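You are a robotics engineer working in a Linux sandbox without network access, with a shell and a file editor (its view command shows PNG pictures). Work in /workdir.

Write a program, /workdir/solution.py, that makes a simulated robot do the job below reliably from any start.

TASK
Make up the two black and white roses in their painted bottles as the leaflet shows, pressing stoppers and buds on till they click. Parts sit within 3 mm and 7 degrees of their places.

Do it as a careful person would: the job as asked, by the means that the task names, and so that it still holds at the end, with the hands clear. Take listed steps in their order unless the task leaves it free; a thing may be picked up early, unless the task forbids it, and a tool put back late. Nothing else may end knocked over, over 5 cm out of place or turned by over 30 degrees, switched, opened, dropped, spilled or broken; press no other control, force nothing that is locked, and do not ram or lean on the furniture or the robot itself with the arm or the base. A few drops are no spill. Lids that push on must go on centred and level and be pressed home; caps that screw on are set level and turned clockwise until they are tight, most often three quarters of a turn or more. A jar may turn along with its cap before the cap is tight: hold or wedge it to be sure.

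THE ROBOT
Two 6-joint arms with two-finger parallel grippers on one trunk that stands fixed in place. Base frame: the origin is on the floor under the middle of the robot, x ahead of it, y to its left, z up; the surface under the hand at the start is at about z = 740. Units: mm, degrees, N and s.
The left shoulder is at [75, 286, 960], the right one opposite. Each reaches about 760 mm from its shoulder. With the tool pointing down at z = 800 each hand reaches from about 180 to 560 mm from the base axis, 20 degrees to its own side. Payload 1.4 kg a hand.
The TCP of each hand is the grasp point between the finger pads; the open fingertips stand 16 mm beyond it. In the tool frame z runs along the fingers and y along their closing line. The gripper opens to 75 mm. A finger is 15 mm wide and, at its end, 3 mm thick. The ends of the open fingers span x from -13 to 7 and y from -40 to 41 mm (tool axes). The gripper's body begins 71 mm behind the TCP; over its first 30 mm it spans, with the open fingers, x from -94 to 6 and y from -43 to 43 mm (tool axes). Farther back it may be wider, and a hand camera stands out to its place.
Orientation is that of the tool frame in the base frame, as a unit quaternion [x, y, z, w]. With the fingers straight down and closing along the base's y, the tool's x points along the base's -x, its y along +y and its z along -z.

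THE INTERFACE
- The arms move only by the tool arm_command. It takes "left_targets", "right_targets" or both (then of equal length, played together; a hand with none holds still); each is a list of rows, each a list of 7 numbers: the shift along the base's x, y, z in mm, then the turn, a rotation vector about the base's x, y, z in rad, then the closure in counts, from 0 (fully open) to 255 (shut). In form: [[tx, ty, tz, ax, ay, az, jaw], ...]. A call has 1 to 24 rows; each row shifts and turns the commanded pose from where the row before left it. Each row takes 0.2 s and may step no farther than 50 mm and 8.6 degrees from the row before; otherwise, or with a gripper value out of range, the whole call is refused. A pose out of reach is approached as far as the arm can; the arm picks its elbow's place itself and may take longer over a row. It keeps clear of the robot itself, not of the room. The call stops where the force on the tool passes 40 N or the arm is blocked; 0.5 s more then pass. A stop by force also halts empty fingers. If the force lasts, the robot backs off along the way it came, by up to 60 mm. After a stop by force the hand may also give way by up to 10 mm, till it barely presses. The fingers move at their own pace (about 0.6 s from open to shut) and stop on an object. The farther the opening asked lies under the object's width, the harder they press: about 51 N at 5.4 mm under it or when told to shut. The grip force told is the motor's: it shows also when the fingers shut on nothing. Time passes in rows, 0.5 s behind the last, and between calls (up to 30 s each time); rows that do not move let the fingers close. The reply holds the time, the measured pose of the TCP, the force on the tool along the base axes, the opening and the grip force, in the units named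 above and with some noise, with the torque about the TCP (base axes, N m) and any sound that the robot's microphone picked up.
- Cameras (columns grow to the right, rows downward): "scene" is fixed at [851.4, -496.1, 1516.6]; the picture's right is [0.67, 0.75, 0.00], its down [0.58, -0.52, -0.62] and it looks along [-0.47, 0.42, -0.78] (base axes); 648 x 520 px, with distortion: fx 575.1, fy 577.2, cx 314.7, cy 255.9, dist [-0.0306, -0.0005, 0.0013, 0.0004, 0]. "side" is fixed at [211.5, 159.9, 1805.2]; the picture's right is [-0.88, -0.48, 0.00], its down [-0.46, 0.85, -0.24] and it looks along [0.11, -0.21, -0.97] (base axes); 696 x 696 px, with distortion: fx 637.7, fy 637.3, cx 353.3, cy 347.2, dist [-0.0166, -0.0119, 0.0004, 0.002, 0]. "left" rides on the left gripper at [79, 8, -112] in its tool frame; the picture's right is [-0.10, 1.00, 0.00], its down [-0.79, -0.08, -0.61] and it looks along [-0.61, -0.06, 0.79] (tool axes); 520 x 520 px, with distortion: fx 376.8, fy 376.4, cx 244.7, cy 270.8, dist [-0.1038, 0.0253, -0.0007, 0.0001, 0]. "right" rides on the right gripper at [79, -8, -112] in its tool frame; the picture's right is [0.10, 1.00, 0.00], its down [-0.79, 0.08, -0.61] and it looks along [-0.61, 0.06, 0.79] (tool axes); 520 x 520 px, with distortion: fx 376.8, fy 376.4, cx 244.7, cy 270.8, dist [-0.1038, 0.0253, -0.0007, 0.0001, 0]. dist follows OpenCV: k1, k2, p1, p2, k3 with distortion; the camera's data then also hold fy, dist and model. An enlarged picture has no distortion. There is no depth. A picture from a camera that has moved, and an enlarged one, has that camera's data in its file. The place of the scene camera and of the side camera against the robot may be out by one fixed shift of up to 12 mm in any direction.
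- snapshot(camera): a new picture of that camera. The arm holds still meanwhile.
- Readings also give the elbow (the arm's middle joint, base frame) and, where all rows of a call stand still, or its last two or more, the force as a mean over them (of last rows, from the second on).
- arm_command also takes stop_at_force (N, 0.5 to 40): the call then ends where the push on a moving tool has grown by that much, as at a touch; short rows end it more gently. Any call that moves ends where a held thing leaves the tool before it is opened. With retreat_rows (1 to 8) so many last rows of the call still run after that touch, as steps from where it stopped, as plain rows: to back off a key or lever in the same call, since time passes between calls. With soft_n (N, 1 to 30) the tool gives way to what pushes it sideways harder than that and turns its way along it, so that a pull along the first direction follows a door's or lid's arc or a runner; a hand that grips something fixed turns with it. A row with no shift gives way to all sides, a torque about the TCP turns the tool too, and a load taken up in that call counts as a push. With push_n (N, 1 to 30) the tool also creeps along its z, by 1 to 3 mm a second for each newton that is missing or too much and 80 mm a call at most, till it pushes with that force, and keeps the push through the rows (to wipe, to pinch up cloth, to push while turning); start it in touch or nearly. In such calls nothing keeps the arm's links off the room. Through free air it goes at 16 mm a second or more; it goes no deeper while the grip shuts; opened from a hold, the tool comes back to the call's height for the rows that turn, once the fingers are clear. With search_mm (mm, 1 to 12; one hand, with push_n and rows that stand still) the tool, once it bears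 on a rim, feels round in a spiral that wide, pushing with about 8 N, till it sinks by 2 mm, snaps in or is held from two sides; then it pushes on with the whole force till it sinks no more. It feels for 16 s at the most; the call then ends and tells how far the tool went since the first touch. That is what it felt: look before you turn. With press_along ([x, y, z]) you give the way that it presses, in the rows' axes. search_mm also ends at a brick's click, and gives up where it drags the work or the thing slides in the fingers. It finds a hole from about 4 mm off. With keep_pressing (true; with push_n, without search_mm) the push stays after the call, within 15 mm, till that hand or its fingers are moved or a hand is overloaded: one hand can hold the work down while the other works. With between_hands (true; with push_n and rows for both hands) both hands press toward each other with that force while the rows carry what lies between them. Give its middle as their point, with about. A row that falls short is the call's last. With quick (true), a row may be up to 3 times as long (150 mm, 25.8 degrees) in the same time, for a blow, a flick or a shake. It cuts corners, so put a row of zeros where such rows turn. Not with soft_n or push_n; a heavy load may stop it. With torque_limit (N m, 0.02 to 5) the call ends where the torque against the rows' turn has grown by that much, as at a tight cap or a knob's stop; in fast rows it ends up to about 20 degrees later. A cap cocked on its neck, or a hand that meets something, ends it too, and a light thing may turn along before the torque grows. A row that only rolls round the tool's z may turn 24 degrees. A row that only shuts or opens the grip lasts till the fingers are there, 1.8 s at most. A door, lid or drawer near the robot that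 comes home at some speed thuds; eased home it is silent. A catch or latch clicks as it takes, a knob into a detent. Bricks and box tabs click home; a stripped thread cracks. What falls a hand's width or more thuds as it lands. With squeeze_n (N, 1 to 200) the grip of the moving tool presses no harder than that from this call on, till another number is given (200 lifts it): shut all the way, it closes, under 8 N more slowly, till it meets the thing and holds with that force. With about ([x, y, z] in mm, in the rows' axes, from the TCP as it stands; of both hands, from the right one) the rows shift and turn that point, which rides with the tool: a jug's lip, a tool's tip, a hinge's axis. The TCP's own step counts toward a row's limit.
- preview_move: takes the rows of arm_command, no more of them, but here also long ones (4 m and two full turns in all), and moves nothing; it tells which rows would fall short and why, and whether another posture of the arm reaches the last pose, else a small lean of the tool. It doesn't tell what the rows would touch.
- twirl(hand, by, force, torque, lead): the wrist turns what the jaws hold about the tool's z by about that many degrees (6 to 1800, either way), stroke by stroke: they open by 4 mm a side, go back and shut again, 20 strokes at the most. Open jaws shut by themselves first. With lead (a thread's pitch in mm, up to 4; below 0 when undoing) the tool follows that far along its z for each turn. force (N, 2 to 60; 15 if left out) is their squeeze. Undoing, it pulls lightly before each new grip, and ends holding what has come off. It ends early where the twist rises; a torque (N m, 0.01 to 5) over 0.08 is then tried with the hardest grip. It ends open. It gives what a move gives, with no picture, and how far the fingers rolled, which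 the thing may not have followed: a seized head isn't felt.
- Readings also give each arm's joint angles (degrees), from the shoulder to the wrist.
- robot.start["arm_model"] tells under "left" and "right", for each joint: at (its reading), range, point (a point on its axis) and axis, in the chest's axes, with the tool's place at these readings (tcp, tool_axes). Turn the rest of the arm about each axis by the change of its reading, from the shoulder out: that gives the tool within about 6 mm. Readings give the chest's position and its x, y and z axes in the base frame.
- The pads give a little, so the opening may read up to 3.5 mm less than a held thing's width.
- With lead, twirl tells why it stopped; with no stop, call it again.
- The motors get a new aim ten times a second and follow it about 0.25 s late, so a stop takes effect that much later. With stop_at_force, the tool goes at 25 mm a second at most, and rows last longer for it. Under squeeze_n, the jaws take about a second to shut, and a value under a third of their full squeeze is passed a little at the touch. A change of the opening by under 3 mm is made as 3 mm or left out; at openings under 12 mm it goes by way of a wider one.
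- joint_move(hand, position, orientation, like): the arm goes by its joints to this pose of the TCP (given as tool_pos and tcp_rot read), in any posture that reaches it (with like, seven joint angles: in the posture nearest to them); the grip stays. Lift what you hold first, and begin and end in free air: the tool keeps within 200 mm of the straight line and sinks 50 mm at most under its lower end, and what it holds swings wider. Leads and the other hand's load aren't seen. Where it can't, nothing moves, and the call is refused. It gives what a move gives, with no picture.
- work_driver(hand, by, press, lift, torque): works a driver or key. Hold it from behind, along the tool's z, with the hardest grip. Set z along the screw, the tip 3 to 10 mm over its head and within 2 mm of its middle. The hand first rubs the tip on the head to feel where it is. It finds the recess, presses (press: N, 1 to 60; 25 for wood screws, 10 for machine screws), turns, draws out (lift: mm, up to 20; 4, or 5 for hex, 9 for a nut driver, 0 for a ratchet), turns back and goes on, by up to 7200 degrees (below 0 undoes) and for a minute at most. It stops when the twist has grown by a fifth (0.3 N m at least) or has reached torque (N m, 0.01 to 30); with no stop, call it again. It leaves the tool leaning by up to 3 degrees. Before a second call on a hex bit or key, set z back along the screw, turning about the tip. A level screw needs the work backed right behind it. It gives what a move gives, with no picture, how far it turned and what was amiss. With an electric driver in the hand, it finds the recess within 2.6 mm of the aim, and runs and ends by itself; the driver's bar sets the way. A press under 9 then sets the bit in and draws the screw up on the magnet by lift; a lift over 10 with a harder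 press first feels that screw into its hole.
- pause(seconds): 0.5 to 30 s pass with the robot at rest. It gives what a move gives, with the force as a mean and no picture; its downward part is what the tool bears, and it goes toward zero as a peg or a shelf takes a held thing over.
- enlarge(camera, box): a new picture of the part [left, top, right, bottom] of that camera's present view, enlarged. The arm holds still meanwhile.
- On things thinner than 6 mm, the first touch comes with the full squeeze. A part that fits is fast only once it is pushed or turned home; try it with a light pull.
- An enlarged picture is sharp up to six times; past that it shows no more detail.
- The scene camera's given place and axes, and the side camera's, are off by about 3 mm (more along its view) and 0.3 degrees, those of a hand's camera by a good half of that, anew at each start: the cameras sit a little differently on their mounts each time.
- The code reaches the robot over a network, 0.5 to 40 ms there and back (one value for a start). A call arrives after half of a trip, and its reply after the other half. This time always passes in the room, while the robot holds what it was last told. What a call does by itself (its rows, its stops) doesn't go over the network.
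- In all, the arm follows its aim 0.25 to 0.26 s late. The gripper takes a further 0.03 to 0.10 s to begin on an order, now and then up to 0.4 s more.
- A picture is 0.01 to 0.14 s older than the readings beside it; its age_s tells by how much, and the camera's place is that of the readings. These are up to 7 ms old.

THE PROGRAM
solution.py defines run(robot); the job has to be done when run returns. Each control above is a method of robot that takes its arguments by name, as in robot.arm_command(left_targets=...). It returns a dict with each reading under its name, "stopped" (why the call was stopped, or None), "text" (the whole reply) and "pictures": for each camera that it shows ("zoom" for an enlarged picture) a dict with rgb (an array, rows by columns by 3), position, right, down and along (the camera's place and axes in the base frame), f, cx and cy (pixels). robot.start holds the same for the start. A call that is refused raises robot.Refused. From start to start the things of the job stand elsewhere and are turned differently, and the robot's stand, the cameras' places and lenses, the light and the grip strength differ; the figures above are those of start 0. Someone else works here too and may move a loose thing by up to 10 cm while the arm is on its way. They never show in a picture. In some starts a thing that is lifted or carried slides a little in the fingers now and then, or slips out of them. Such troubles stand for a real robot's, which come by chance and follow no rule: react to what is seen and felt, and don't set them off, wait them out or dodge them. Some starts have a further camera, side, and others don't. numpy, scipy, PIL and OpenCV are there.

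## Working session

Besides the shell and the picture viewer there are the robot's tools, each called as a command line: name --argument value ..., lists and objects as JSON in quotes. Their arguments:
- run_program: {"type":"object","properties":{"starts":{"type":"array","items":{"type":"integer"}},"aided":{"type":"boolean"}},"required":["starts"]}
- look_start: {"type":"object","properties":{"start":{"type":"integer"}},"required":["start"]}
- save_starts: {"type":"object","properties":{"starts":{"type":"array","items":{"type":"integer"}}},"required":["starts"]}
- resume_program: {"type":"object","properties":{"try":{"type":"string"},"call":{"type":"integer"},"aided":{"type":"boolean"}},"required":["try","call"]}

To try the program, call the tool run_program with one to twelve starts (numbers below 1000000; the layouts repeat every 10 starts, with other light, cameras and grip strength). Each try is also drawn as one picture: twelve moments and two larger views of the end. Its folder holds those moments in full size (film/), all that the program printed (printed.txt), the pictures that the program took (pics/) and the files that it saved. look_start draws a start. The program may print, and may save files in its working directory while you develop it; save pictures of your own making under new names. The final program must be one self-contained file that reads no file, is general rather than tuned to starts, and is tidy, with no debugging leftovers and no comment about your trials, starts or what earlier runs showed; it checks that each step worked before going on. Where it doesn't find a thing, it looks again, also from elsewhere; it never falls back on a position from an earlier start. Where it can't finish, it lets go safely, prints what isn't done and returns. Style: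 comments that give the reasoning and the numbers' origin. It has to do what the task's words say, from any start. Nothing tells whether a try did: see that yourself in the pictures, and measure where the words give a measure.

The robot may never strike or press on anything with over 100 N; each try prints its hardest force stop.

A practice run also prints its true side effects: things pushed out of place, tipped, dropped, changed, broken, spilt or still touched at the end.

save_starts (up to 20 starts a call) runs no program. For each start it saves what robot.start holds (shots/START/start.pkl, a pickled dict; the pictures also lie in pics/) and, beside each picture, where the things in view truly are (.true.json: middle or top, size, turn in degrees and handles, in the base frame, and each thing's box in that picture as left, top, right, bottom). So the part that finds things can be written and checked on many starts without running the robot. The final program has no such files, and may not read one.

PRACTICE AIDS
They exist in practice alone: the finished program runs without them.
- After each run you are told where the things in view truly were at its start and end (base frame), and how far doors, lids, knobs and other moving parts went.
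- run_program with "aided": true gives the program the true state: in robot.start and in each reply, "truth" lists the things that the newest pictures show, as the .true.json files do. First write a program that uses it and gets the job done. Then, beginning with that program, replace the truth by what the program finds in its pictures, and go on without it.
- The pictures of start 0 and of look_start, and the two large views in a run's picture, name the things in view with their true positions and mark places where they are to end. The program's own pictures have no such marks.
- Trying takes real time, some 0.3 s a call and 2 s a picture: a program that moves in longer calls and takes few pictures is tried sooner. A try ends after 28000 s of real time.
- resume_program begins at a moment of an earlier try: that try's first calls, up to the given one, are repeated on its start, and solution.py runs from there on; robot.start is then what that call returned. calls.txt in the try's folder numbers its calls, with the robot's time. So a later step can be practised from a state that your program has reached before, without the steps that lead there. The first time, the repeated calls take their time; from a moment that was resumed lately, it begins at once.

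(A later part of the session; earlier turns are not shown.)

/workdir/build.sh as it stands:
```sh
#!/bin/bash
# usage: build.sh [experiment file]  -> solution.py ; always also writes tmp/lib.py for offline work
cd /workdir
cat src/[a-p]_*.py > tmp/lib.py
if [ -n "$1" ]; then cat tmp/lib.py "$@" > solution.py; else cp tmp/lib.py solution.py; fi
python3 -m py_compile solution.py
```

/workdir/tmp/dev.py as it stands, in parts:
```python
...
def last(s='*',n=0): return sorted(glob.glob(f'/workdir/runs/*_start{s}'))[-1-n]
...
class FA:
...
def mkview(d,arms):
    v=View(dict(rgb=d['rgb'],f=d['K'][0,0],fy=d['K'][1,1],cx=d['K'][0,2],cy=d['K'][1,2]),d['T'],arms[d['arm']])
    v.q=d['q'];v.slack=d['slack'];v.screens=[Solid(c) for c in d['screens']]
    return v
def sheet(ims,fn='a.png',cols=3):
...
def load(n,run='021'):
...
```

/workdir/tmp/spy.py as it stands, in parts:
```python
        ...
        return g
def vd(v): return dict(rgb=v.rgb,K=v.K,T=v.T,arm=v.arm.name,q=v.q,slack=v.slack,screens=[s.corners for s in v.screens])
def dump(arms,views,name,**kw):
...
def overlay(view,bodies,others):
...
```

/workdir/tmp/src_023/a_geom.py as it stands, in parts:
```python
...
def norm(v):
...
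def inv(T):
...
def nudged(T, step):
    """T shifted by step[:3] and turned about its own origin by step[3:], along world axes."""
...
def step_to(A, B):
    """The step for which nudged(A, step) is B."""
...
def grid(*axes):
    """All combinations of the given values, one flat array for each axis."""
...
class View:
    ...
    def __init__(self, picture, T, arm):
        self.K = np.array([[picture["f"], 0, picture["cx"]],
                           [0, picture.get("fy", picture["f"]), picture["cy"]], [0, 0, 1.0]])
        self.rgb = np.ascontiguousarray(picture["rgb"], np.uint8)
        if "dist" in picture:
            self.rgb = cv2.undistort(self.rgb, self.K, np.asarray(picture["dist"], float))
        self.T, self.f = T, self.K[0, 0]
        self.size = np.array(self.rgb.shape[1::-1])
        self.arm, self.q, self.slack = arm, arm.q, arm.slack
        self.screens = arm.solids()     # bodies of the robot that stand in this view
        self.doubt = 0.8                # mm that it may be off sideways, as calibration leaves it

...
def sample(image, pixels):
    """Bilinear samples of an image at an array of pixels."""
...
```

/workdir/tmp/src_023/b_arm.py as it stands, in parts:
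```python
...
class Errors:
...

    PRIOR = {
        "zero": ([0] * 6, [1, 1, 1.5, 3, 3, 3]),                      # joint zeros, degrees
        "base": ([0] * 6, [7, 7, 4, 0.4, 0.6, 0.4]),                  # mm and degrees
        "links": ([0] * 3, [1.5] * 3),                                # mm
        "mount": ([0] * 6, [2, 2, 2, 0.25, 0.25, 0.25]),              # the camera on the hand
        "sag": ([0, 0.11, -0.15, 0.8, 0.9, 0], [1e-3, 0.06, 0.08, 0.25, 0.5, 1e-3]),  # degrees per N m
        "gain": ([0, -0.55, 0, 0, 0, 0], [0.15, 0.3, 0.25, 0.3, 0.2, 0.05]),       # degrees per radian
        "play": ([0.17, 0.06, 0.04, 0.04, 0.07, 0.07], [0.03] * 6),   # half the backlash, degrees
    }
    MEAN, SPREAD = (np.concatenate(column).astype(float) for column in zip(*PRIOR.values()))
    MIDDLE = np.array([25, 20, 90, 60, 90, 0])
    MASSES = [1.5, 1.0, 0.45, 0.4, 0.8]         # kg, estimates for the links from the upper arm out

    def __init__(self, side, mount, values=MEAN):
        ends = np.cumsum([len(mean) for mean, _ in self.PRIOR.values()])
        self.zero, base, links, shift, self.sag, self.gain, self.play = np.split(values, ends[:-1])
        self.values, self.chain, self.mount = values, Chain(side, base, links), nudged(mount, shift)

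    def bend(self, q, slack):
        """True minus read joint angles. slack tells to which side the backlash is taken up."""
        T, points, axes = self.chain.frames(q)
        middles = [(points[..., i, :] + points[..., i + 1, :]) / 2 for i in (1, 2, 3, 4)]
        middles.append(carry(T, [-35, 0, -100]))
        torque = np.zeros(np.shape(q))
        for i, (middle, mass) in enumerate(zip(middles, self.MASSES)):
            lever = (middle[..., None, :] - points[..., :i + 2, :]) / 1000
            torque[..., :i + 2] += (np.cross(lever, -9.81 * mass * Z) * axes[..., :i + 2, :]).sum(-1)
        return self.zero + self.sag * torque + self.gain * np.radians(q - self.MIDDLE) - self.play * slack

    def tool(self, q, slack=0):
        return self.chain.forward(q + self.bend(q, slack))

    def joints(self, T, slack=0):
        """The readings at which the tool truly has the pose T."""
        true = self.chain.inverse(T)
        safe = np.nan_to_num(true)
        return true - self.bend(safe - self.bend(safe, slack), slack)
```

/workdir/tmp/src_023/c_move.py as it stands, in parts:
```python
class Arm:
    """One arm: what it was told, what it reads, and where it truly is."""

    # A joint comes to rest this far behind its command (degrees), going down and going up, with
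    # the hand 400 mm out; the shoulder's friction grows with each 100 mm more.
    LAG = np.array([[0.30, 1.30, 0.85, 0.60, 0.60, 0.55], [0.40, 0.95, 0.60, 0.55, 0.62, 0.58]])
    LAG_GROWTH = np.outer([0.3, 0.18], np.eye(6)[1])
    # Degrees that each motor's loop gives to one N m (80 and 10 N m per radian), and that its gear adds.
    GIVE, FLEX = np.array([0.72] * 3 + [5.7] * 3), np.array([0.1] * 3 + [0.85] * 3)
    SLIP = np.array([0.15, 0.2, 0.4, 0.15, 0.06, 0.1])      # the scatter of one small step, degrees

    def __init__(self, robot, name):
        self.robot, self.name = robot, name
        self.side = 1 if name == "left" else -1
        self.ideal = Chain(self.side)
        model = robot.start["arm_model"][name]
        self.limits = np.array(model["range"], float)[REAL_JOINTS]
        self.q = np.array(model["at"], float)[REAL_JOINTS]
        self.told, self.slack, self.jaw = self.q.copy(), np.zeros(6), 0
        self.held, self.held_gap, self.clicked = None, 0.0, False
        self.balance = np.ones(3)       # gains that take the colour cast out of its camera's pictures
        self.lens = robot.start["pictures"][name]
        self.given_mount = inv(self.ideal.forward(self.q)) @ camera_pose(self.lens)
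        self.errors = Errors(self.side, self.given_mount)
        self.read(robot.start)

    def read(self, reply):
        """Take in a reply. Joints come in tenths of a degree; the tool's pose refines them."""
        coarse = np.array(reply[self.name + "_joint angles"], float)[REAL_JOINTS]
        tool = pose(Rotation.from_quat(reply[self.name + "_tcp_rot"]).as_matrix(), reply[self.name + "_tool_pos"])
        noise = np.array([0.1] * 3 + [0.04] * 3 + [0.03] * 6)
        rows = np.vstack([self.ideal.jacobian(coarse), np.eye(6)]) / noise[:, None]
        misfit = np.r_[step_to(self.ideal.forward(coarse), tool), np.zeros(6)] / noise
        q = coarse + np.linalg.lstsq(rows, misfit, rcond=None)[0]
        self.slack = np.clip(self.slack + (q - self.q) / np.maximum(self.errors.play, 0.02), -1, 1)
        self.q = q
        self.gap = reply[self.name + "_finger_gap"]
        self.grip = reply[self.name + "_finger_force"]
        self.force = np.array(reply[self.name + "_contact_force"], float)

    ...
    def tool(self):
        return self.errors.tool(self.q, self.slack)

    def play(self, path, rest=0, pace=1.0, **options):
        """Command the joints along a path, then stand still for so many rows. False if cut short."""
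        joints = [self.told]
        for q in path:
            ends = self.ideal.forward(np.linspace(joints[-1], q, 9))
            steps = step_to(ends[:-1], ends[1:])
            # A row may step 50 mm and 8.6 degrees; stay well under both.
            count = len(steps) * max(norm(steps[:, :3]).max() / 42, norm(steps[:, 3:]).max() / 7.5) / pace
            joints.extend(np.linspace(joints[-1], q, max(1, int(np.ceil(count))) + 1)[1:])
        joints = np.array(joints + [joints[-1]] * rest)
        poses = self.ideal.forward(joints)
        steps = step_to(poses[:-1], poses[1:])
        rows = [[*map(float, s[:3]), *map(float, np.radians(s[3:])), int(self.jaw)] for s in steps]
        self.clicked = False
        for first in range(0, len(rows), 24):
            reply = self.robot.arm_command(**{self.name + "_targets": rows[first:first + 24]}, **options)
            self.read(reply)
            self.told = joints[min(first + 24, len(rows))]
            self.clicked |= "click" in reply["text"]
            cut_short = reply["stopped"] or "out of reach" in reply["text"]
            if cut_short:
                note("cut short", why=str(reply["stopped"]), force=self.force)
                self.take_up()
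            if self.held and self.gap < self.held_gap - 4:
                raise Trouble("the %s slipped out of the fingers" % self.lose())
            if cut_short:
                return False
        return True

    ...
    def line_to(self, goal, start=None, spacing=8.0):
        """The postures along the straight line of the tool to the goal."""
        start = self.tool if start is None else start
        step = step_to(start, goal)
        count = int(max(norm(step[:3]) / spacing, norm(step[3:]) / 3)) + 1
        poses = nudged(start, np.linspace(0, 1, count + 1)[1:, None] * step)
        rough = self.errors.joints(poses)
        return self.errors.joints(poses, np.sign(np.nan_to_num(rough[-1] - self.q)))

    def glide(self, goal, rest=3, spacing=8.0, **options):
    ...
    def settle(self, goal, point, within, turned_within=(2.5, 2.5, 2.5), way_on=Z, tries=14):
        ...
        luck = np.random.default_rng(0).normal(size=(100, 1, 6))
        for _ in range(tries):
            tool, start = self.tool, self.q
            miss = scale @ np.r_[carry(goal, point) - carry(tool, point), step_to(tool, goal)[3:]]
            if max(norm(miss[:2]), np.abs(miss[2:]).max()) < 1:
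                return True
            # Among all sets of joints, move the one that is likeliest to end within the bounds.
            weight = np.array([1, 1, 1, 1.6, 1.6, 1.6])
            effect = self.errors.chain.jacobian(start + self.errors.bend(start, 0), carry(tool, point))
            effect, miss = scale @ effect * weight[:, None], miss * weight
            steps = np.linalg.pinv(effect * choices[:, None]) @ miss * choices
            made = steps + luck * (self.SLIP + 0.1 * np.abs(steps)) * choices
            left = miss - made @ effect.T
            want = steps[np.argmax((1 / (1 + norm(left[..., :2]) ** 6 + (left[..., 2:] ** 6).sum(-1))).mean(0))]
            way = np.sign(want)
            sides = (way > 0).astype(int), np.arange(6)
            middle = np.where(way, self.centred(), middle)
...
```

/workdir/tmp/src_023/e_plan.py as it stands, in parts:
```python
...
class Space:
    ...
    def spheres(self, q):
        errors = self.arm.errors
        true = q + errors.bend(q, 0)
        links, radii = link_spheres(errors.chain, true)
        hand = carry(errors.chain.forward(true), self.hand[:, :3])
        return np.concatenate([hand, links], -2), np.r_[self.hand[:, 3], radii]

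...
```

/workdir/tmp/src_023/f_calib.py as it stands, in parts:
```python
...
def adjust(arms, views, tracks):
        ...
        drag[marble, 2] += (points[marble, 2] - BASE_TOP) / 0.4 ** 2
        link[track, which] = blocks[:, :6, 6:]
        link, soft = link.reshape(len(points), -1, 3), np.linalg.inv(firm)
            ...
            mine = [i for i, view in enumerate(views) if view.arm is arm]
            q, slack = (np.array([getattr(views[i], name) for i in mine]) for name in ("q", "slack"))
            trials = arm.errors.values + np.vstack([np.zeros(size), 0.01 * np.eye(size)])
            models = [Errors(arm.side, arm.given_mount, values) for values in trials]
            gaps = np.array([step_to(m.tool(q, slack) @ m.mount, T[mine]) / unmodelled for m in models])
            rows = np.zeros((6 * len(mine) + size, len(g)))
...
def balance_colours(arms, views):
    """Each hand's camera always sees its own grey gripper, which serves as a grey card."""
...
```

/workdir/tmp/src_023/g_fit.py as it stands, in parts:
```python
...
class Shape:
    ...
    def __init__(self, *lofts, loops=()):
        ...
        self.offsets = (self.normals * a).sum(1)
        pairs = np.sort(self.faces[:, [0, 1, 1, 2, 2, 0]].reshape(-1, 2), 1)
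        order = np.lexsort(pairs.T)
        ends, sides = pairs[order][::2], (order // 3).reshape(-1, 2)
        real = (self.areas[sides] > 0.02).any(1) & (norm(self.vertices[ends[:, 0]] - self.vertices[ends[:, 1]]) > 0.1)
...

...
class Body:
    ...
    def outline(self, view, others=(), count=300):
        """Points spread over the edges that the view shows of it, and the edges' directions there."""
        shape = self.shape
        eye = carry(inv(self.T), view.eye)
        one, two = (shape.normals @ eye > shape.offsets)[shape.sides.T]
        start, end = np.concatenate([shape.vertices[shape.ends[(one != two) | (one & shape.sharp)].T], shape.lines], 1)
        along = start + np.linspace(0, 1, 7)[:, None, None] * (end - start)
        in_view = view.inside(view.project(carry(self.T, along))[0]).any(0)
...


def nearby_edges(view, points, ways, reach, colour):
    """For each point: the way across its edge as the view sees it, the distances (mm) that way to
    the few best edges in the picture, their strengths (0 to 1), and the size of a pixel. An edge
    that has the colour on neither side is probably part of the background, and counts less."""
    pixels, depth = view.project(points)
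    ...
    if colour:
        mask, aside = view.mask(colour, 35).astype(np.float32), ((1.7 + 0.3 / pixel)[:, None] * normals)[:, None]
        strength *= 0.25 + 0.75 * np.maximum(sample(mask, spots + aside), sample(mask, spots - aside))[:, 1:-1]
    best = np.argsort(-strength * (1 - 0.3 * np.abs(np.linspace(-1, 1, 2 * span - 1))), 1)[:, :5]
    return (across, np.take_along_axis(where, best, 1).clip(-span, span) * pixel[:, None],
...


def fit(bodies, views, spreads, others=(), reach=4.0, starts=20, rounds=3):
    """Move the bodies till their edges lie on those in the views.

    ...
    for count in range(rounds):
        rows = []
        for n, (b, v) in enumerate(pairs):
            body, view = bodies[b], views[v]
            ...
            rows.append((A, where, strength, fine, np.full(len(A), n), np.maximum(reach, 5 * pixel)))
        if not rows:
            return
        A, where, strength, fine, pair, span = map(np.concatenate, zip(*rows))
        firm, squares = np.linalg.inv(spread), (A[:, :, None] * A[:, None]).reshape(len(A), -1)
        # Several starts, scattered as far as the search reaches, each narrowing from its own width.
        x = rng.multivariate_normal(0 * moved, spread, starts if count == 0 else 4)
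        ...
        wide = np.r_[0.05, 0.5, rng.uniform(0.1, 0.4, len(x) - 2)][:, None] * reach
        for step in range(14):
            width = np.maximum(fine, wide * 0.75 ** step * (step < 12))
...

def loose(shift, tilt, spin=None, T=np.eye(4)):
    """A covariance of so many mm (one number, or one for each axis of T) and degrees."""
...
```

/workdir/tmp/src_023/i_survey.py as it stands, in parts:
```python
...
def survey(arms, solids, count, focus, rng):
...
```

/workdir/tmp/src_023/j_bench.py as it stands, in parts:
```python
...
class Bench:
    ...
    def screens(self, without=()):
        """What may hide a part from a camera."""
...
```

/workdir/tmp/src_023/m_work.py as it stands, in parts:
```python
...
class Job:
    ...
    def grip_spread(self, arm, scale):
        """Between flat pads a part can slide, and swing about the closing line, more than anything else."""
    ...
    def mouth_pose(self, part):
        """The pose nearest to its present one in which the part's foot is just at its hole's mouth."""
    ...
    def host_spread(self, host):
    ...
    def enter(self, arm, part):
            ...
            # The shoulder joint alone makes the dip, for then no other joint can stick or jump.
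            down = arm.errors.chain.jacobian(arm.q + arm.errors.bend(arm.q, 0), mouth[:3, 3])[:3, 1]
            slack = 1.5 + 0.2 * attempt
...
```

```bash
cd /workdir && python3 - <<'EOF'
import re
def sub(fn,*pairs):
    s=open(fn).read()
    for a,b in zip(pairs[::2],pairs[1::2]):
        assert a in s,(fn,a)
        s=s.replace(a,b)
    open(fn,'w').write(s)
open('tmp/ed.py','w').write('''def sub(fn,*pairs):
    s=open(fn).read()
    for a,b in zip(pairs[::2],pairs[1::2]):
        assert a in s,(fn,a)
        s=s.replace(a,b)
    open(fn,'w').write(s)
def between(fn,a,b,new):
    s=open(fn).read();i=s.index(a);j=s.index(b,i+1) if b else len(s)
    open(fn,'w').write(s[:i]+new+s[j:])
''')
sub('src/a_geom.py','self.arm, self.q, self.slack = arm, arm.q, arm.slack','self.arm, self.q = arm, arm.q')
sub('src/b_arm.py','''        "play": ([0.17, 0.06, 0.04, 0.04, 0.07, 0.07], [0.03] * 6),   # half the backlash, degrees
''','','self.sag, self.gain, self.play =','self.sag, self.gain =','def bend(self, q, slack):','def bend(self, q):',
' slack tells to which side the backlash is taken up.','',' - self.play * slack','','def tool(self, q, slack=0)','def tool(self, q)','self.bend(q, slack))','self.bend(q))',
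'def joints(self, T, slack=0)','def joints(self, T)','self.bend(safe - self.bend(safe, slack), slack)','self.bend(safe - self.bend(safe))')
sub('src/f_calib.py','q, slack = (np.array([getattr(views[i], name) for i in mine]) for name in ("q", "slack"))','q = np.array([views[i].q for i in mine])','m.tool(q, slack)','m.tool(q)')
sub('src/e_plan.py','errors.bend(q, 0)','errors.bend(q)')
sub('src/c_move.py','self.told, self.slack, self.jaw = self.q.copy(), np.zeros(6), 0','self.told, self.jaw = self.q.copy(), 0',
'''        self.slack = np.clip(self.slack + (q - self.q) / np.maximum(self.errors.play, 0.02), -1, 1)
        self.q = q
''','''        self.q = q - self.PLAY * np.tanh((self.told - q) / self.PLAY_WIDTH)
''','self.errors.tool(self.q, self.slack)','self.errors.tool(self.q)','bend(start, 0)','bend(start)',
'''    LAG = np.array([[0.30, 1.30, 0.85, 0.60, 0.60, 0.55], [0.40, 0.95, 0.60, 0.55, 0.62, 0.58]])
''','''    LAG = np.array([[0.50, 1.35, 0.90, 0.72, 0.73, 0.66], [0.53, 1.02, 0.66, 0.68, 0.75, 0.68]])
''','''    # Degrees that each motor's loop''','''    # A motor takes up its gear's play, and so reads this much too far, once its command leads by
    # about the second row's degrees. Both were measured by the shift of the hand's pictures.
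    PLAY, PLAY_WIDTH = np.array([[0.17, 0.05, 0.04, 0.12, 0.12, 0.1], [0.13, 1.0, 0.8, 0.5, 0.5, 0.5]])
    # Degrees that each motor's loop''',
'''            self.read(reply)
            self.told = joints[min(first + 24, len(rows))]
''','''            self.told = joints[min(first + 24, len(rows))]
            self.read(reply)
''','''        poses = nudged(start, np.linspace(0, 1, count + 1)[1:, None] * step)
        rough = self.errors.joints(poses)
        return self.errors.joints(poses, np.sign(np.nan_to_num(rough[-1] - self.q)))
''','''        return self.errors.joints(nudged(start, np.linspace(0, 1, count + 1)[1:, None] * step))
''')
sub('src/m_work.py','bend(arm.q, 0)','bend(arm.q)')
sub('tmp/spy.py','slack=v.slack,','')
sub('tmp/dev.py',"v.slack=d['slack'];",'')
EOF
grep -n "bend(.*, " src/*.py; grep -n "fit(" src/*.py | grep -v "def " | cut -c1-200; cat src/i_survey.py; sed -n 60,207p src/k_find.py
```

```text
src/b_arm.py:89:    def bend(self, q):
src/c_move.py:146:            effect = self.errors.chain.jacobian(start + self.errors.bend(start), carry(tool, point))
src/c_move.py:172:        effect = self.errors.chain.jacobian(start + self.errors.bend(start), point)[:3]
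src/m_work.py:269:            down = arm.errors.chain.jacobian(arm.q + arm.errors.bend(arm.q), mouth[:3, 3])[:3, 1]
src/k_find.py:46:        fit([body], views_of(views, body.middle, 45, 7), [loose([10, 10, 1], 0.2, 4)], reach=14, starts=60, rounds=5)
src/k_find.py:153:        fit([body], views, [loose(shift, tilt, 10, body.T)], others, reach=2 * shift + 1, starts=12)
src/m_work.py:148:        fit([part], [view], [loose([2, 2, 0.7], 2, 4)], self.bench.screens([part]), reach=5)
src/m_work.py:185:            fit(tries[-1:], [view], [self.grip_spread(arm, 1)], reach=6)
src/m_work.py:235:        fit([part, host], views, [self.grip_spread(arm, 1 if first else 0.5), self.host_spread(host)],
src/m_work.py:312:        fit([part, host], views, [loose([1.5, 1.5, 3], 3, 6), self.host_spread(host)], self.bench.screens([part, host]), reach=6, starts=30)


# --------------------------------------------------------------------------------------
# The survey: pictures of the whole bench from both hands, for calibrating and for finding.
# --------------------------------------------------------------------------------------

PARKED = np.array([-25, -5, 95, 75, 90, -25.0])     # out to its own side, high over the bench
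REGION = np.array([[235, -480], [770, 480]])        # where things of the job can lie
# Till it has been looked at, the bench counts as solid up to the top of the tallest part, and
# the leaflet as standing at its nearest.
UNSEEN = [box((200, 1200), (-900, 900), (0, 875)),
          Solid([(x, y, z) for x, z in ((620, 740), (770, 1010), (1100, 1010), (1100, 740)) for y in (-350, 350)])]


def survey_postures(arm, space, count, focus, rng):
    """Postures that between them show all of the arm's half of the bench from several sides,
    and the surroundings of the focus best."""
    targets = rng.uniform([280, -40, 760], [700, 420, 760], (12000, 3)) * [1, arm.side, 1]
    q, cameras = arm.vantages(targets, (240, 380), rng)
    keep = np.flatnonzero(cameras[:, 2, 3] > 960)
    keep = keep[space.gaps(q[keep]) > 20]
    q, cameras = q[keep], cameras[keep]
    x, y = grid(np.arange(*REGION[:, 0], 40), np.arange(-60, REGION[1, 1], 40))
    cells = np.c_[x, y * arm.side, np.full(len(x), 760)]
    seen = carry(inv(cameras), cells)
    across, down = np.moveaxis(seen[..., :2] / np.maximum(seen[..., 2:], 1), -1, 0)
    clear = (down > -0.66) & (np.abs(across) < 0.6) & ((down < -0.12) | (np.abs(across) < 0.22) & (down < 0.3))
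    sights = unit(cameras[:, None, :3, 3] - cells)
    worth = clear * (sights[..., 2] > 0.5) * np.minimum(330 / norm(seen), 1) ** 2
    worth *= np.where(norm((cells - focus)[:, :2]) < 110, 3, 1)
    chosen, novelty = [], np.ones(len(q))
    for _ in range(count):
        best = np.argmax(worth.sum(1) * novelty)
        chosen.append(q[best])
        worth *= np.where(clear[best], 0.7 * np.minimum(0.2 + angle(sights, sights[best]) / 40, 1), 1)
        novelty = np.minimum(novelty, norm(q - q[best]) / 70)
    tour = [arm.q]
    while chosen:
        tour.append(chosen.pop(int(np.abs(np.array(chosen) - tour[-1]).max(1).argmin())))
    return tour[1:]


def survey(arms, solids, count, focus, rng):
    views = []
    for arm, other in (arms, arms[::-1]):
        other.go(Space(other, solids, arm).path(PARKED), 0)
        space = Space(arm, solids, other)
        for q in survey_postures(arm, space, count, focus, rng):
            arm.go(space.path(q))
            views.append(arm.look())
    return views
    middle, along = points[on].mean(0), unit(np.cross(Z, normal))
    up = np.cross(normal, along)
    low, high = np.sort((points[on] - middle) @ along)[[0, -1]]
    ends = min(low - 8, high + 8 - LEAFLET_WIDTH), max(high + 8, low - 8 + LEAFLET_WIDTH)
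    foot, top = ((z - middle[2]) / up[2] * up for z in (TABLE_TOP, LEAFLET_TOP))
    note("leaflet", n=on.sum(), foot=middle + foot, span=[low, high], normal=normal * 100)
    return Solid([middle + end * along + corner for end in ends for corner in (foot, top, top - (top - foot)[2] * Z)])


def blobs(views, known):
    """The colour and the cells of each lump on the bench. known: colours and solids of things
    that are accounted for; where a view shows their colour in their place, it casts no vote."""
    axes = [np.arange(*ends, CELL) for ends in (*REGION.T, (TABLE_TOP + 4, TABLE_TOP + 54))]
    cells = np.stack(grid(*axes), 1).astype(np.float32)
    kinds = len(COLOURS)
    votes = np.zeros((len(cells), 2 * kinds + 2), np.uint8)      # for each colour, void for each, other, unseen
    for view in views:
        code = np.full(view.clear.shape, 2 * kinds, np.uint8)
        for n, colour in enumerate(COLOURS):
            explained = view.cover([solid for own, solid in known if own == colour])
            code[view.mask(colour)] = n + kinds * cv2.dilate(explained, np.ones((5, 5), np.uint8))[view.mask(colour)]
        code[view.clear == 0] = 2 * kinds + 1
        pixels, depth = view.project(cells)
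        shown = np.flatnonzero(view.inside(pixels) & (depth > 50) & (depth < 750))
        column, row = pixels[shown].round().astype(int).T
        votes[shown, code[row, column]] += 1
    total, out = votes[:, :-1].sum(1), []
    for n, colour in enumerate(COLOURS):
        filled = np.flatnonzero((votes[:, n] >= 3) & (votes[:, n] > 0.62 * (total - votes[:, n + kinds])))
        filled = filled[clearance([solid for _, solid in known], cells[filled, None], 0.0, 5.0) > 2]
        block = np.zeros([len(axis) for axis in axes], bool)
        block.flat[filled] = True
        labels = ndimage.label(block, np.ones((3, 3, 3)))[0].ravel()[filled]
        out += [(colour, cells[filled[labels == k]].astype(float)) for k in np.flatnonzero(np.bincount(labels) >= 6)]
    return out


def touching_planes(views, colour, cells, reach):
    """Planes through the cameras that touch the blob's outline in their pictures, as outward
    normals and offsets from the origin."""
    middle, planes = cells.mean(0), []
    ways = ring(1, 0, 12)[:, :2]
    for view in views_of(views, middle, 12, 8):
        pixels, depth = view.project(cells)
        core = np.zeros(view.clear.shape, np.uint8)
        cv2.fillConvexPoly(core, cv2.convexHull(pixels.round().astype(np.int32)), 1)
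        near = cv2.distanceTransform(1 - core, cv2.DIST_L2, 3) < reach * view.f / depth.mean()
        mask = (view.mask(colour, reach > 20) & near).astype(np.uint8) * view.clear
        mask = cv2.morphologyEx(mask, cv2.MORPH_OPEN, np.ones((3, 3)))
        labels = cv2.connectedComponents(mask)[1]
        shown = np.argwhere(np.isin(labels, labels[(core & mask) > 0]))[:, ::-1]
        if len(shown) < 12:
            continue
        tips = shown[(shown @ ways.T).argmax(0)]
        normals = unit(np.cross(view.rays(tips + ways @ [[0, 1], [-1, 0]] + 0.5 * ways), view.rays(tips + 0.5 * ways)))
        # Where the robot or the picture's border cuts the outline off, it is not the thing's own.
        whole = view.inside(tips + 2 * ways) & (sample(view.clear, tips + 2 * ways) > 0)
        planes.append(np.c_[normals, normals @ view.eye][whole])
    return np.vstack(planes + [np.zeros((0, 4))])


def poses_between(kind, planes, middle, rng, count=3):
    """A few differing poses in which a part touches the planes best, each with its misfit."""
    normals, offsets = planes[:, :3], planes[:, 3] - planes[:, :3] @ middle
    rim = kind.rim - kind.shape.middle

    def misfits(R):
        gaps = offsets - ((normals @ R).astype(np.float32) @ rim.T.astype(np.float32)).max(2)
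        shift = np.zeros((len(R), 3))
        for width in (20, 5, 2.5, 1.5):
            weight = 1 / (1 + ((gaps - shift @ normals.T) / width) ** 2)
            H = (weight @ (normals[:, :, None] * normals[:, None]).reshape(-1, 9)).reshape(-1, 3, 3) + 1e-3 * np.eye(3)
            shift = np.linalg.solve(H, ((weight * gaps) @ normals)[..., None])[..., 0]
        return np.log1p(((gaps - shift @ normals.T) / 1.5) ** 2).mean(1), shift

    R = np.concatenate([about(Z, np.arange(0, 360, 6)), Rotation.random(700, random_state=0).as_matrix()])
    costs, out = misfits(R)[0], []
    for _ in range(count):
        best = R[costs.argmin()]
        costs[kind.apart(R, best) < 35] = np.inf
        for width in (10, 4):
            tries = turn(rng.normal(size=(60, 3)) * width * (np.arange(60) > 0)[:, None]) @ best
            cost, shift = misfits(tries)
            best = tries[cost.argmin()]
        out.append((cost.min(), pose(best, middle + shift[cost.argmin()] - best @ kind.shape.middle)))
    return out


def fit_part(part, views, others, shift=2.0, tilt=6.0):
    """Fit one part from about its pose. Petals and facets are tried at several turns."""
    period = part.kind.period if part.kind.period < 180 else 0
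    tries = [Body(part.shape, part.T @ pose(about(Z, spin)), part.tint) for spin in np.arange(0, period or 1, 20)]
    for body in tries:
        fit([body], views, [loose(shift, tilt, 10, body.T)], others, reach=2 * shift + 1, starts=12)
    best = max(tries, key=lambda body: body.support)
    part.T, part.support, part.supports, part.seen = best.T, best.support, best.supports, best.seen


def explain(bench, views, colour, cells, kinds, reach, rng):
    """Parts of the given kinds that the blob might be, each fitted to the edges."""
    if not kinds or np.ptp(cells, axis=0).max() > 170:
        return []
    # The cells end below a bottle's neck.
    planes = touching_planes(views, colour, cells, 85 if colour in ("pink", "blue") else reach)
    if len(planes) < 18:
        return []
    options = sorted(((cost, kind, T) for kind in kinds for cost, T in poses_between(kind, planes, cells.mean(0), rng)),
                     key=lambda option: option[0])
    guesses = [Part(kind, colour, T) for cost, kind, T in options[:4] if cost < min(options[0][0] + 0.35, 1.5 + reach / 35)]
    for guess in guesses:
        fit_part(guess, views_of(views, guess.middle, 0.7 * guess.shape.radius, 6), bench.screens())
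    note("lump", colour=colour, at=cells.mean(0), cells=len(cells), best=str([(o[1].name, round(float(o[0]), 2)) for o in options[:2]]), fits=str([(g.kind.name, round(float(g.support), 2)) for g in guesses]))
    return guesses


def find_parts(bench, views, wanted):
    """Look for the wanted parts in the views; those not found are left without a pose."""
    rng = np.random.default_rng(0)
    for part in wanted:
        part.T = None
    for part in wanted:
        if (part.kind, part.colour) in HOLDERS:
            part.T = bench.board @ pose(p=HOLDERS[part.kind, part.colour])
            fit_part(part, views_of(views, part.middle, 20, 6), bench.screens([part]), 1.5, 1.5)
            note("in holder", part, support=part.support)
            part.T = part.T if part.support > FOUND else None
    known = [("white", bench.leaflet)] + [(part.colour, solid) for part in bench.standing() for solid in part.solids()]
    lumps = blobs(views, known)
    # Thin leaves fill no cells, so for what is still missing the outline is followed farther out.
    for reach in (14, 40):
        guesses = []
        for lump in lumps:
            kinds = {part.kind for part in wanted if part.T is None and part.colour == lump[0]}
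            guesses += [(guess, lump) for guess in explain(bench, views, *lump, kinds, reach, rng)]
        for guess, lump in sorted(guesses, key=lambda entry: -entry[0].support):
            free = [part for part in wanted if part.T is None and (part.kind, part.colour) == (guess.kind, guess.colour)]
            if free and guess.support > FOUND and any(lump is other for other in lumps):
                free[0].T, free[0].support = guess.T, guess.support
                lumps = [other for other in lumps if other is not lump and norm(other[1].mean(0) - guess.middle) > 0.7 * guess.shape.radius]
    # Of two like parts, the one that lies farther left goes on the left rose.
    for one, two in itertools.combinations([part for part in wanted if part.T is not None], 2):
        if str(one) == str(two) and one.middle[1] < two.middle[1]:
            one.T, two.T = two.T, one.T
    # Whatever else is big enough to be real is kept clear of. Blobs come out too large and too
    # tall, and those along the near border are the floor beyond the table's edge.
    boxes = [box(*np.percentile(cells, [3, 97], 0).T.clip(None, 780) + [0, 0.1]) for _, cells in lumps if len(cells) > 400]
    middles = np.array([part.middle for part in bench.standing()])
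    bench.clutter = [solid for solid in boxes if solid.distance(middles).min() > 25 and solid.low[0] > REGION[0, 0]]
```

```bash
cd /workdir && python3 - <<'EOF'
exec(open('tmp/ed.py').read())
f='src/g_fit.py'
s=open(f).read()
open('tmp/fit_old.py','w').write(s[s.index('def nearby_edges'):s.index('def loose')].replace('nearby_edges','nearby_edges_old').replace('def fit(','def fit_old('))
sub(f,'''        """Points spread over the edges that the view shows of it, and the edges' directions there."""''',
'''        """Points spread over the edges that the view shows of it, and the edges' directions there.
        These run so that a face of the body is seen on their left."""''',
'''        start, end = np.concatenate([shape.vertices[shape.ends[(one != two) | (one & shape.sharp)].T], shape.lines], 1)
''','''        ends = np.where(one[:, None], shape.ends, shape.ends[:, ::-1])[(one != two) | (one & shape.sharp)]
        start, end = np.concatenate([shape.vertices[ends.T], shape.lines], 1)
''',
'''        pairs = np.sort(self.faces[:, [0, 1, 1, 2, 2, 0]].reshape(-1, 2), 1)
        order = np.lexsort(pairs.T)
''','''        pairs = self.faces[:, [0, 1, 1, 2, 2, 0]].reshape(-1, 2)
        order = np.lexsort(np.sort(pairs, 1).T)
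''',
'''    the few best edges in the picture, their strengths (0 to 1), and the size of a pixel. An edge
    that has the colour on neither side is probably part of the background, and counts less."""''',
'''    the few best edges in the picture, their strengths (0 to 1), and the size of a pixel. An edge
    without the colour on the body's side is probably not the body's, and counts less."""''',
'''np.maximum(sample(mask, spots + aside), sample(mask, spots - aside))[:, 1:-1]''','''sample(mask, spots + aside)[:, 1:-1]''',
'''1)[:, :5]''','''1)[:, :7]''',
'''def fit(bodies''','''def likely_shifts(across, where, strength, reach):
    """The three sideways shifts at which an outline meets most edges, and their odds. Where edges
    run side by side, small steps from the expected place would end on the wrong ones."""
    steps = np.linspace(-reach, reach, 25, dtype=np.float32)
    shifts = np.stack(grid(steps, steps), 1)
    off = where.astype(np.float32) - (shifts @ across.T.astype(np.float32))[..., None]
    near = np.maximum(1 - (off / max(0.7, reach / 7)) ** 2, 0)
    score = (strength.astype(np.float32) * near).max(2).mean(1) - 0.03 * (norm(shifts) / reach) ** 2
    score = score.reshape(25, 25).astype(np.float32)
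    score = np.where(score == cv2.dilate(score, np.ones((3, 3))), score, -1).ravel()
    best = np.argsort(-score)[:3]
    odds = np.exp(8 * score[best].astype(float))
    return shifts[best], odds / odds.sum()


def fit(bodies''',
'''        rows = []
        for n, (b, v)''','''        rows, guesses = [], []
        for n, (b, v)''',
'''        if not rows:
''','''            shifts, odds = likely_shifts(across[::2] @ axes[:, :2], where[::2], strength[::2], reach)
            guesses.append(shifts[np.r_[0, rng.choice(3, 60, p=odds)]] @ (across @ axes[:, :2]).T)
        if not rows:
''')
between(f,'        # Several starts, scattered','        for step in range(14):','''        # Several starts, each narrowing from its own width: the present poses, poses scattered as
        # far as the search reaches, and those that give the likely shifts in all views.
        x = rng.multivariate_normal(0 * moved, spread, starts if count == 0 else 4)
        x *= np.minimum(1, 0.5 * reach / np.maximum((x @ A.T).std(1), 1e-6))[:, None]
        x[:2] = 0
        wide = np.r_[0.05, 0.5, rng.uniform(0.1, 0.4, len(x) - 2)] * reach
        guesses = np.hstack(guesses)
        guesses = guesses[np.sort(np.unique(guesses @ rng.normal(size=len(A)), return_index=True)[1])[:starts]]
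        x = np.vstack([x, np.linalg.solve(A.T @ A + firm, (guesses @ A - moved @ firm).T).T])
        wide = np.r_[wide, np.full(len(guesses), 0.1 * reach)][:, None]
''')
EOF
cat > tmp/rf.py <<'EOF'
# replay measure fits with perturbations
exec(open('/workdir/tmp/dev.py').read());exec(open('/workdir/tmp/fit_old.py').read())
_n=note
def note(tag,*a,**k):
    if tag=='slip': _n(tag,*a,**k)
def arms_of(d):
    s=pickle.load(open(d+'/survey.pkl','rb'));arms={n:FA(n) for n in('left','right')};balance_colours(arms.values(),[mkview(v,arms) for v in s['views']]);return arms
def scene(d,n,arms):
    o=pickle.load(open(f'{d}/ov/{n:03d}.pkl','rb'));b=Bench()
    for p,T in zip([b.base]+b.parts,o['T']): p.T=T
    b.board=b.base.T;part=b.parts[o['part']] if o['part'] is not None else None
    return o,b,part,[mkview(v,arms) for v in o['views']]
if __name__=='__main__':
  d=last(sys.argv[1]);arms=arms_of(d);ims=[]
  for n in map(int,sys.argv[2:]):
    o,b,part,views=scene(d,n,arms);host=part.host;part.grip=1
    job=Job.__new__(Job);job.bench=b;arm=FA('x');arm.tool=o['tools'][views[0].arm.name=='right']
    T0,H0,V0=part.T,host.T,views[0].T;views[0].doubt,views[1].doubt=1.2,.1
    for F in (fit_old,fit):
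        rng=np.random.default_rng(1);out=[];t=time.time()
        for k in range(8):
            part.T=nudged(T0,rng.normal(size=6)*[1,1,1,.7,1.5,.7]);host.T=nudged(H0,rng.normal(size=6)*[1,1,1,0,0,.1]);views[0].T=nudged(V0,rng.normal(size=6)*[.8,.8,.8,0,0,0])
            F([part,host],views,[job.grip_spread(arm,1),job.host_spread(host)],b.screens([host]),reach=6,starts=30 if F is fit_old else 14)
            out.append(np.r_[step_to(job.mouth_pose(part),part.T),part.supports,host.supports])
        out=np.array(out);med=np.median(out,0)
        print(n,F.__name__[:5].ljust(5),'med',med,'sd',out[:,:6].std(0),'bad',(np.abs(out[:,:2]-med[:2]).max(1)>.4).sum(),'%.1fs'%((time.time()-t)/8))
    ims+=[overlay(v,[part,host],[part,host]) for v in views]
  sheet([cv2.resize(i,(400,400)) for i in ims],cols=4)
EOF
./build.sh tmp/spy.py tmp/e11.py && (python3 tmp/rf.py 44 4 5 10 19 & python3 tmp/rf.py 41 5 8 12 14; wait)
```

```text
5 fit_o med [-0.53  0.65  1.69 -0.03  4.18 -0.02  0.81  0.41  0.62  0.65] sd [0.02 0.19 0.07 0.01 0.24 0.05] bad 1 0.1s
5 fit   med [ 1.16  0.67  1.85  0.44 -0.39  2.13  0.79  0.61  0.6   0.64] sd [0.66 0.51 0.42 0.24 1.29 1.03] bad 5 0.2s
8 fit_o med [-0.66  1.19  1.96 -0.36  1.79 -0.76  0.7   0.57  0.6   0.64] sd [0.06 0.82 0.09 0.08 0.72 0.48] bad 5 0.1s
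8 fit   med [ 0.16  1.8   2.18 -0.03 -0.22  0.57  0.61  0.6   0.61  0.63] sd [0.8  0.61 0.29 0.31 1.16 1.39] bad 8 0.2s
12 fit_o med [ 1.03  0.3   2.01 -0.36  2.99  4.32  0.73  0.41  0.54  0.55] sd [0.16 0.56 0.28 0.05 1.33 1.38] bad 2 0.1s
12 fit   med [ 0.83 -0.23  2.36 -0.39  0.17  1.73  0.61  0.63  0.53  0.54] sd [0.3  0.37 0.22 0.04 0.09 0.7 ] bad 2 0.2s
14 fit_o med [-0.25 -1.48  0.44  0.25  2.26  2.62  0.8   0.51  0.49  0.58] sd [0.09 0.1  0.1  0.07 0.44 0.27] bad 0 0.1s
14 fit   med [-0.1  -1.49  0.42  0.26  2.04  2.66  0.68  0.52  0.49  0.58] sd [0.1  0.07 0.1  0.03 0.27 0.28] bad 0 0.2s
4 fit_o med [-2.67 -0.64 11.82 -0.46  0.29 -0.33  0.77  0.81  0.72  0.65] sd [0.02 0.04 0.14 0.02 0.05 0.02] bad 0 0.1s
4 fit   med [-2.67 -0.64 11.82 -0.46  0.29 -0.33  0.79  0.81  0.72  0.65] sd [0.02 0.04 0.14 0.02 0.05 0.02] bad 0 0.2s
5 fit_o med [ 1.44  1.97  3.3  -0.04  0.2  -0.02  0.79  0.66  0.59  0.6 ] sd [0.03 0.12 0.15 0.03 0.05 0.04] bad 0 0.1s
5 fit   med [ 1.44  1.94  3.25 -0.04  0.2  -0.03  0.81  0.66  0.59  0.6 ] sd [0.03 0.12 0.17 0.04 0.05 0.04] bad 0 0.2s
10 fit_o med [ 1.4  -2.69  9.11  1.52 -0.55  2.2   0.77  0.54  0.32  0.66] sd [1.63 0.95 2.09 0.34 0.11 0.61] bad 7 0.1s
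10 fit   med [ 1.38 -2.29  8.88  1.53 -0.55  2.21  0.78  0.56  0.44  0.66] sd [1.36 1.08 2.64 0.52 3.38 0.91] bad 7 0.2s
19 fit_o med [ 1.02  0.91  1.96 -1.09  0.17 -0.56  0.78  0.16  0.58  0.43] sd [0.2  1.29 0.17 0.27 0.09 0.37] bad 4 0.1s
19 fit   med [ 0.17  0.8   2.57 -1.31  0.24 -0.86  0.79  0.15  0.58  0.44] sd [2.35 1.35 1.26 0.29 0.47 0.55] bad 8 0.2s
```

```bash
cd /workdir && cat > tmp/rf2.py <<'EOF'
__name__='x';exec(open('/workdir/tmp/rf.py').read())
d=last(sys.argv[1]);arms=arms_of(d);ims=[];n0=int(sys.argv[2])
o0,b0,p0,_=scene(d,n0,arms)
for n in map(int,sys.argv[3:]):
    o,b,part,views=scene(d,n,arms);host=part.host;part.grip=1;k=views[0].arm.name=='right'
    job=Job.__new__(Job);job.bench=b;arm=FA('x');arm.tool=o['tools'][k]
    part.T=T0=o['tools'][k]@inv(o0['tools'][k])@p0.T;host.T=p0.host.T;views[0].doubt,views[1].doubt=1.2,.1
    ims+=[overlay(v,[part,host],[part,host]) for v in views]
    print('pred',step_to(job.mouth_pose(part),part.T))
    fit([part,host],views,[job.grip_spread(arm,.5),job.host_spread(host)],b.screens([host]),reach=6,starts=14)
    print(n,step_to(job.mouth_pose(part),part.T),part.supports,host.supports,step_to(T0,part.T),[list(v.slips.values()) for v in views])
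    ims+=[overlay(v,[part,host],[part,host]) for v in views]
sheet([cv2.resize(i,(400,400)) if len(ims)>4 else cv2.resize(i,(800,800)) for i in ims],cols=4 if len(ims)>4 else 2)
EOF
python3 tmp/rf2.py 41 4 8 12 14;python3 tmp/rf2.py 44 4 10 19; python3 tmp/rf2.py 41 4 5
```

```text
pred [-0.52  2.98  3.08 -0.41 -0.25 -1.99]
8 [ 3.28  2.46  1.96 -0.32 -0.16 -1.43] [0.79 0.16] [0.61 0.35] [ 0.46  0.01 -0.68  0.1   0.2   0.44] [[array([ 1.35,  0.11, -0.14]), array([ 2.57,  0.1 , -0.76])], [array([-0.  , -0.32, -0.21]), array([-0.11,  1.29,  0.75])]]
pred [-2.45  3.78  5.17 -0.87 -0.59 -7.07]
12 [-3.9   3.33  4.66 -0.75 -0.17 -6.12] [0.79 0.17] [0.63 0.05] [-0.48  0.01 -0.28  0.21  0.41  0.98] [[array([ 2.34, -0.11, -0.47]), array([ 0.18,  0.06, -0.04])], [array([ 0.01, -0.25, -0.16]), array([ 0.02, -0.45, -0.28])]]
pred [ -4.54   4.33   4.17  -0.45  -0.72 -10.05]
14 [-0.82  3.89  1.63 -0.39  0.42 -9.51] [0.76 0.1 ] [0.59 0.36] [-0.49  0.02 -0.98  0.26  1.21  0.57] [[array([ 2.15, -0.16,  0.05]), array([ 2.58, -0.24, -0.36])], [array([-0.04,  0.22,  0.14]), array([-0.12,  1.54,  0.91])]]
pred [ 0.04  1.34 10.21  0.39 -0.14  0.27]
10 [ 1.36  1.61  8.39  1.6  -0.59  2.13] [0.79 0.55] [0.62 0.5 ] [-3.38  0.38 -0.36  1.19 -0.38  1.84] [[array([ 3.85, -0.19,  0.63]), array([ 2.85, -0.2 ,  0.95])], [array([ 0.15, -4.32, -2.52]), array([-0.09,  0.75,  0.43])]]
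pred [-5.08  4.81  7.61 -1.63  1.15 -1.07]
19 [-5.2   5.39  7.61 -1.27  0.6  -0.48] [0.79 0.1 ] [0.7  0.15] [ 0.03  0.24 -0.16  0.37 -0.54  0.36] [[array([0.51, 0.01, 0.17]), array([0.09, 0.01, 0.51])], [array([ 0.03, -0.66, -0.41]), array([ 0.01, -0.2 , -0.12])]]
pred [ 0.82  1.08  3.18 -0.02 -0.2  -0.28]
5 [ 0.13  0.2   2.13 -0.05  0.04 -0.21] [0.83 0.64] [0.6  0.64] [-2.07  0.09 -1.39  0.03  0.32  0.02] [[array([3.68, 0.07, 0.62]), array([ 1.01, -0.05,  1.12])], [array([ 0.01, -0.86, -0.57]), array([ 0.03, -1.05, -0.64])]]
```

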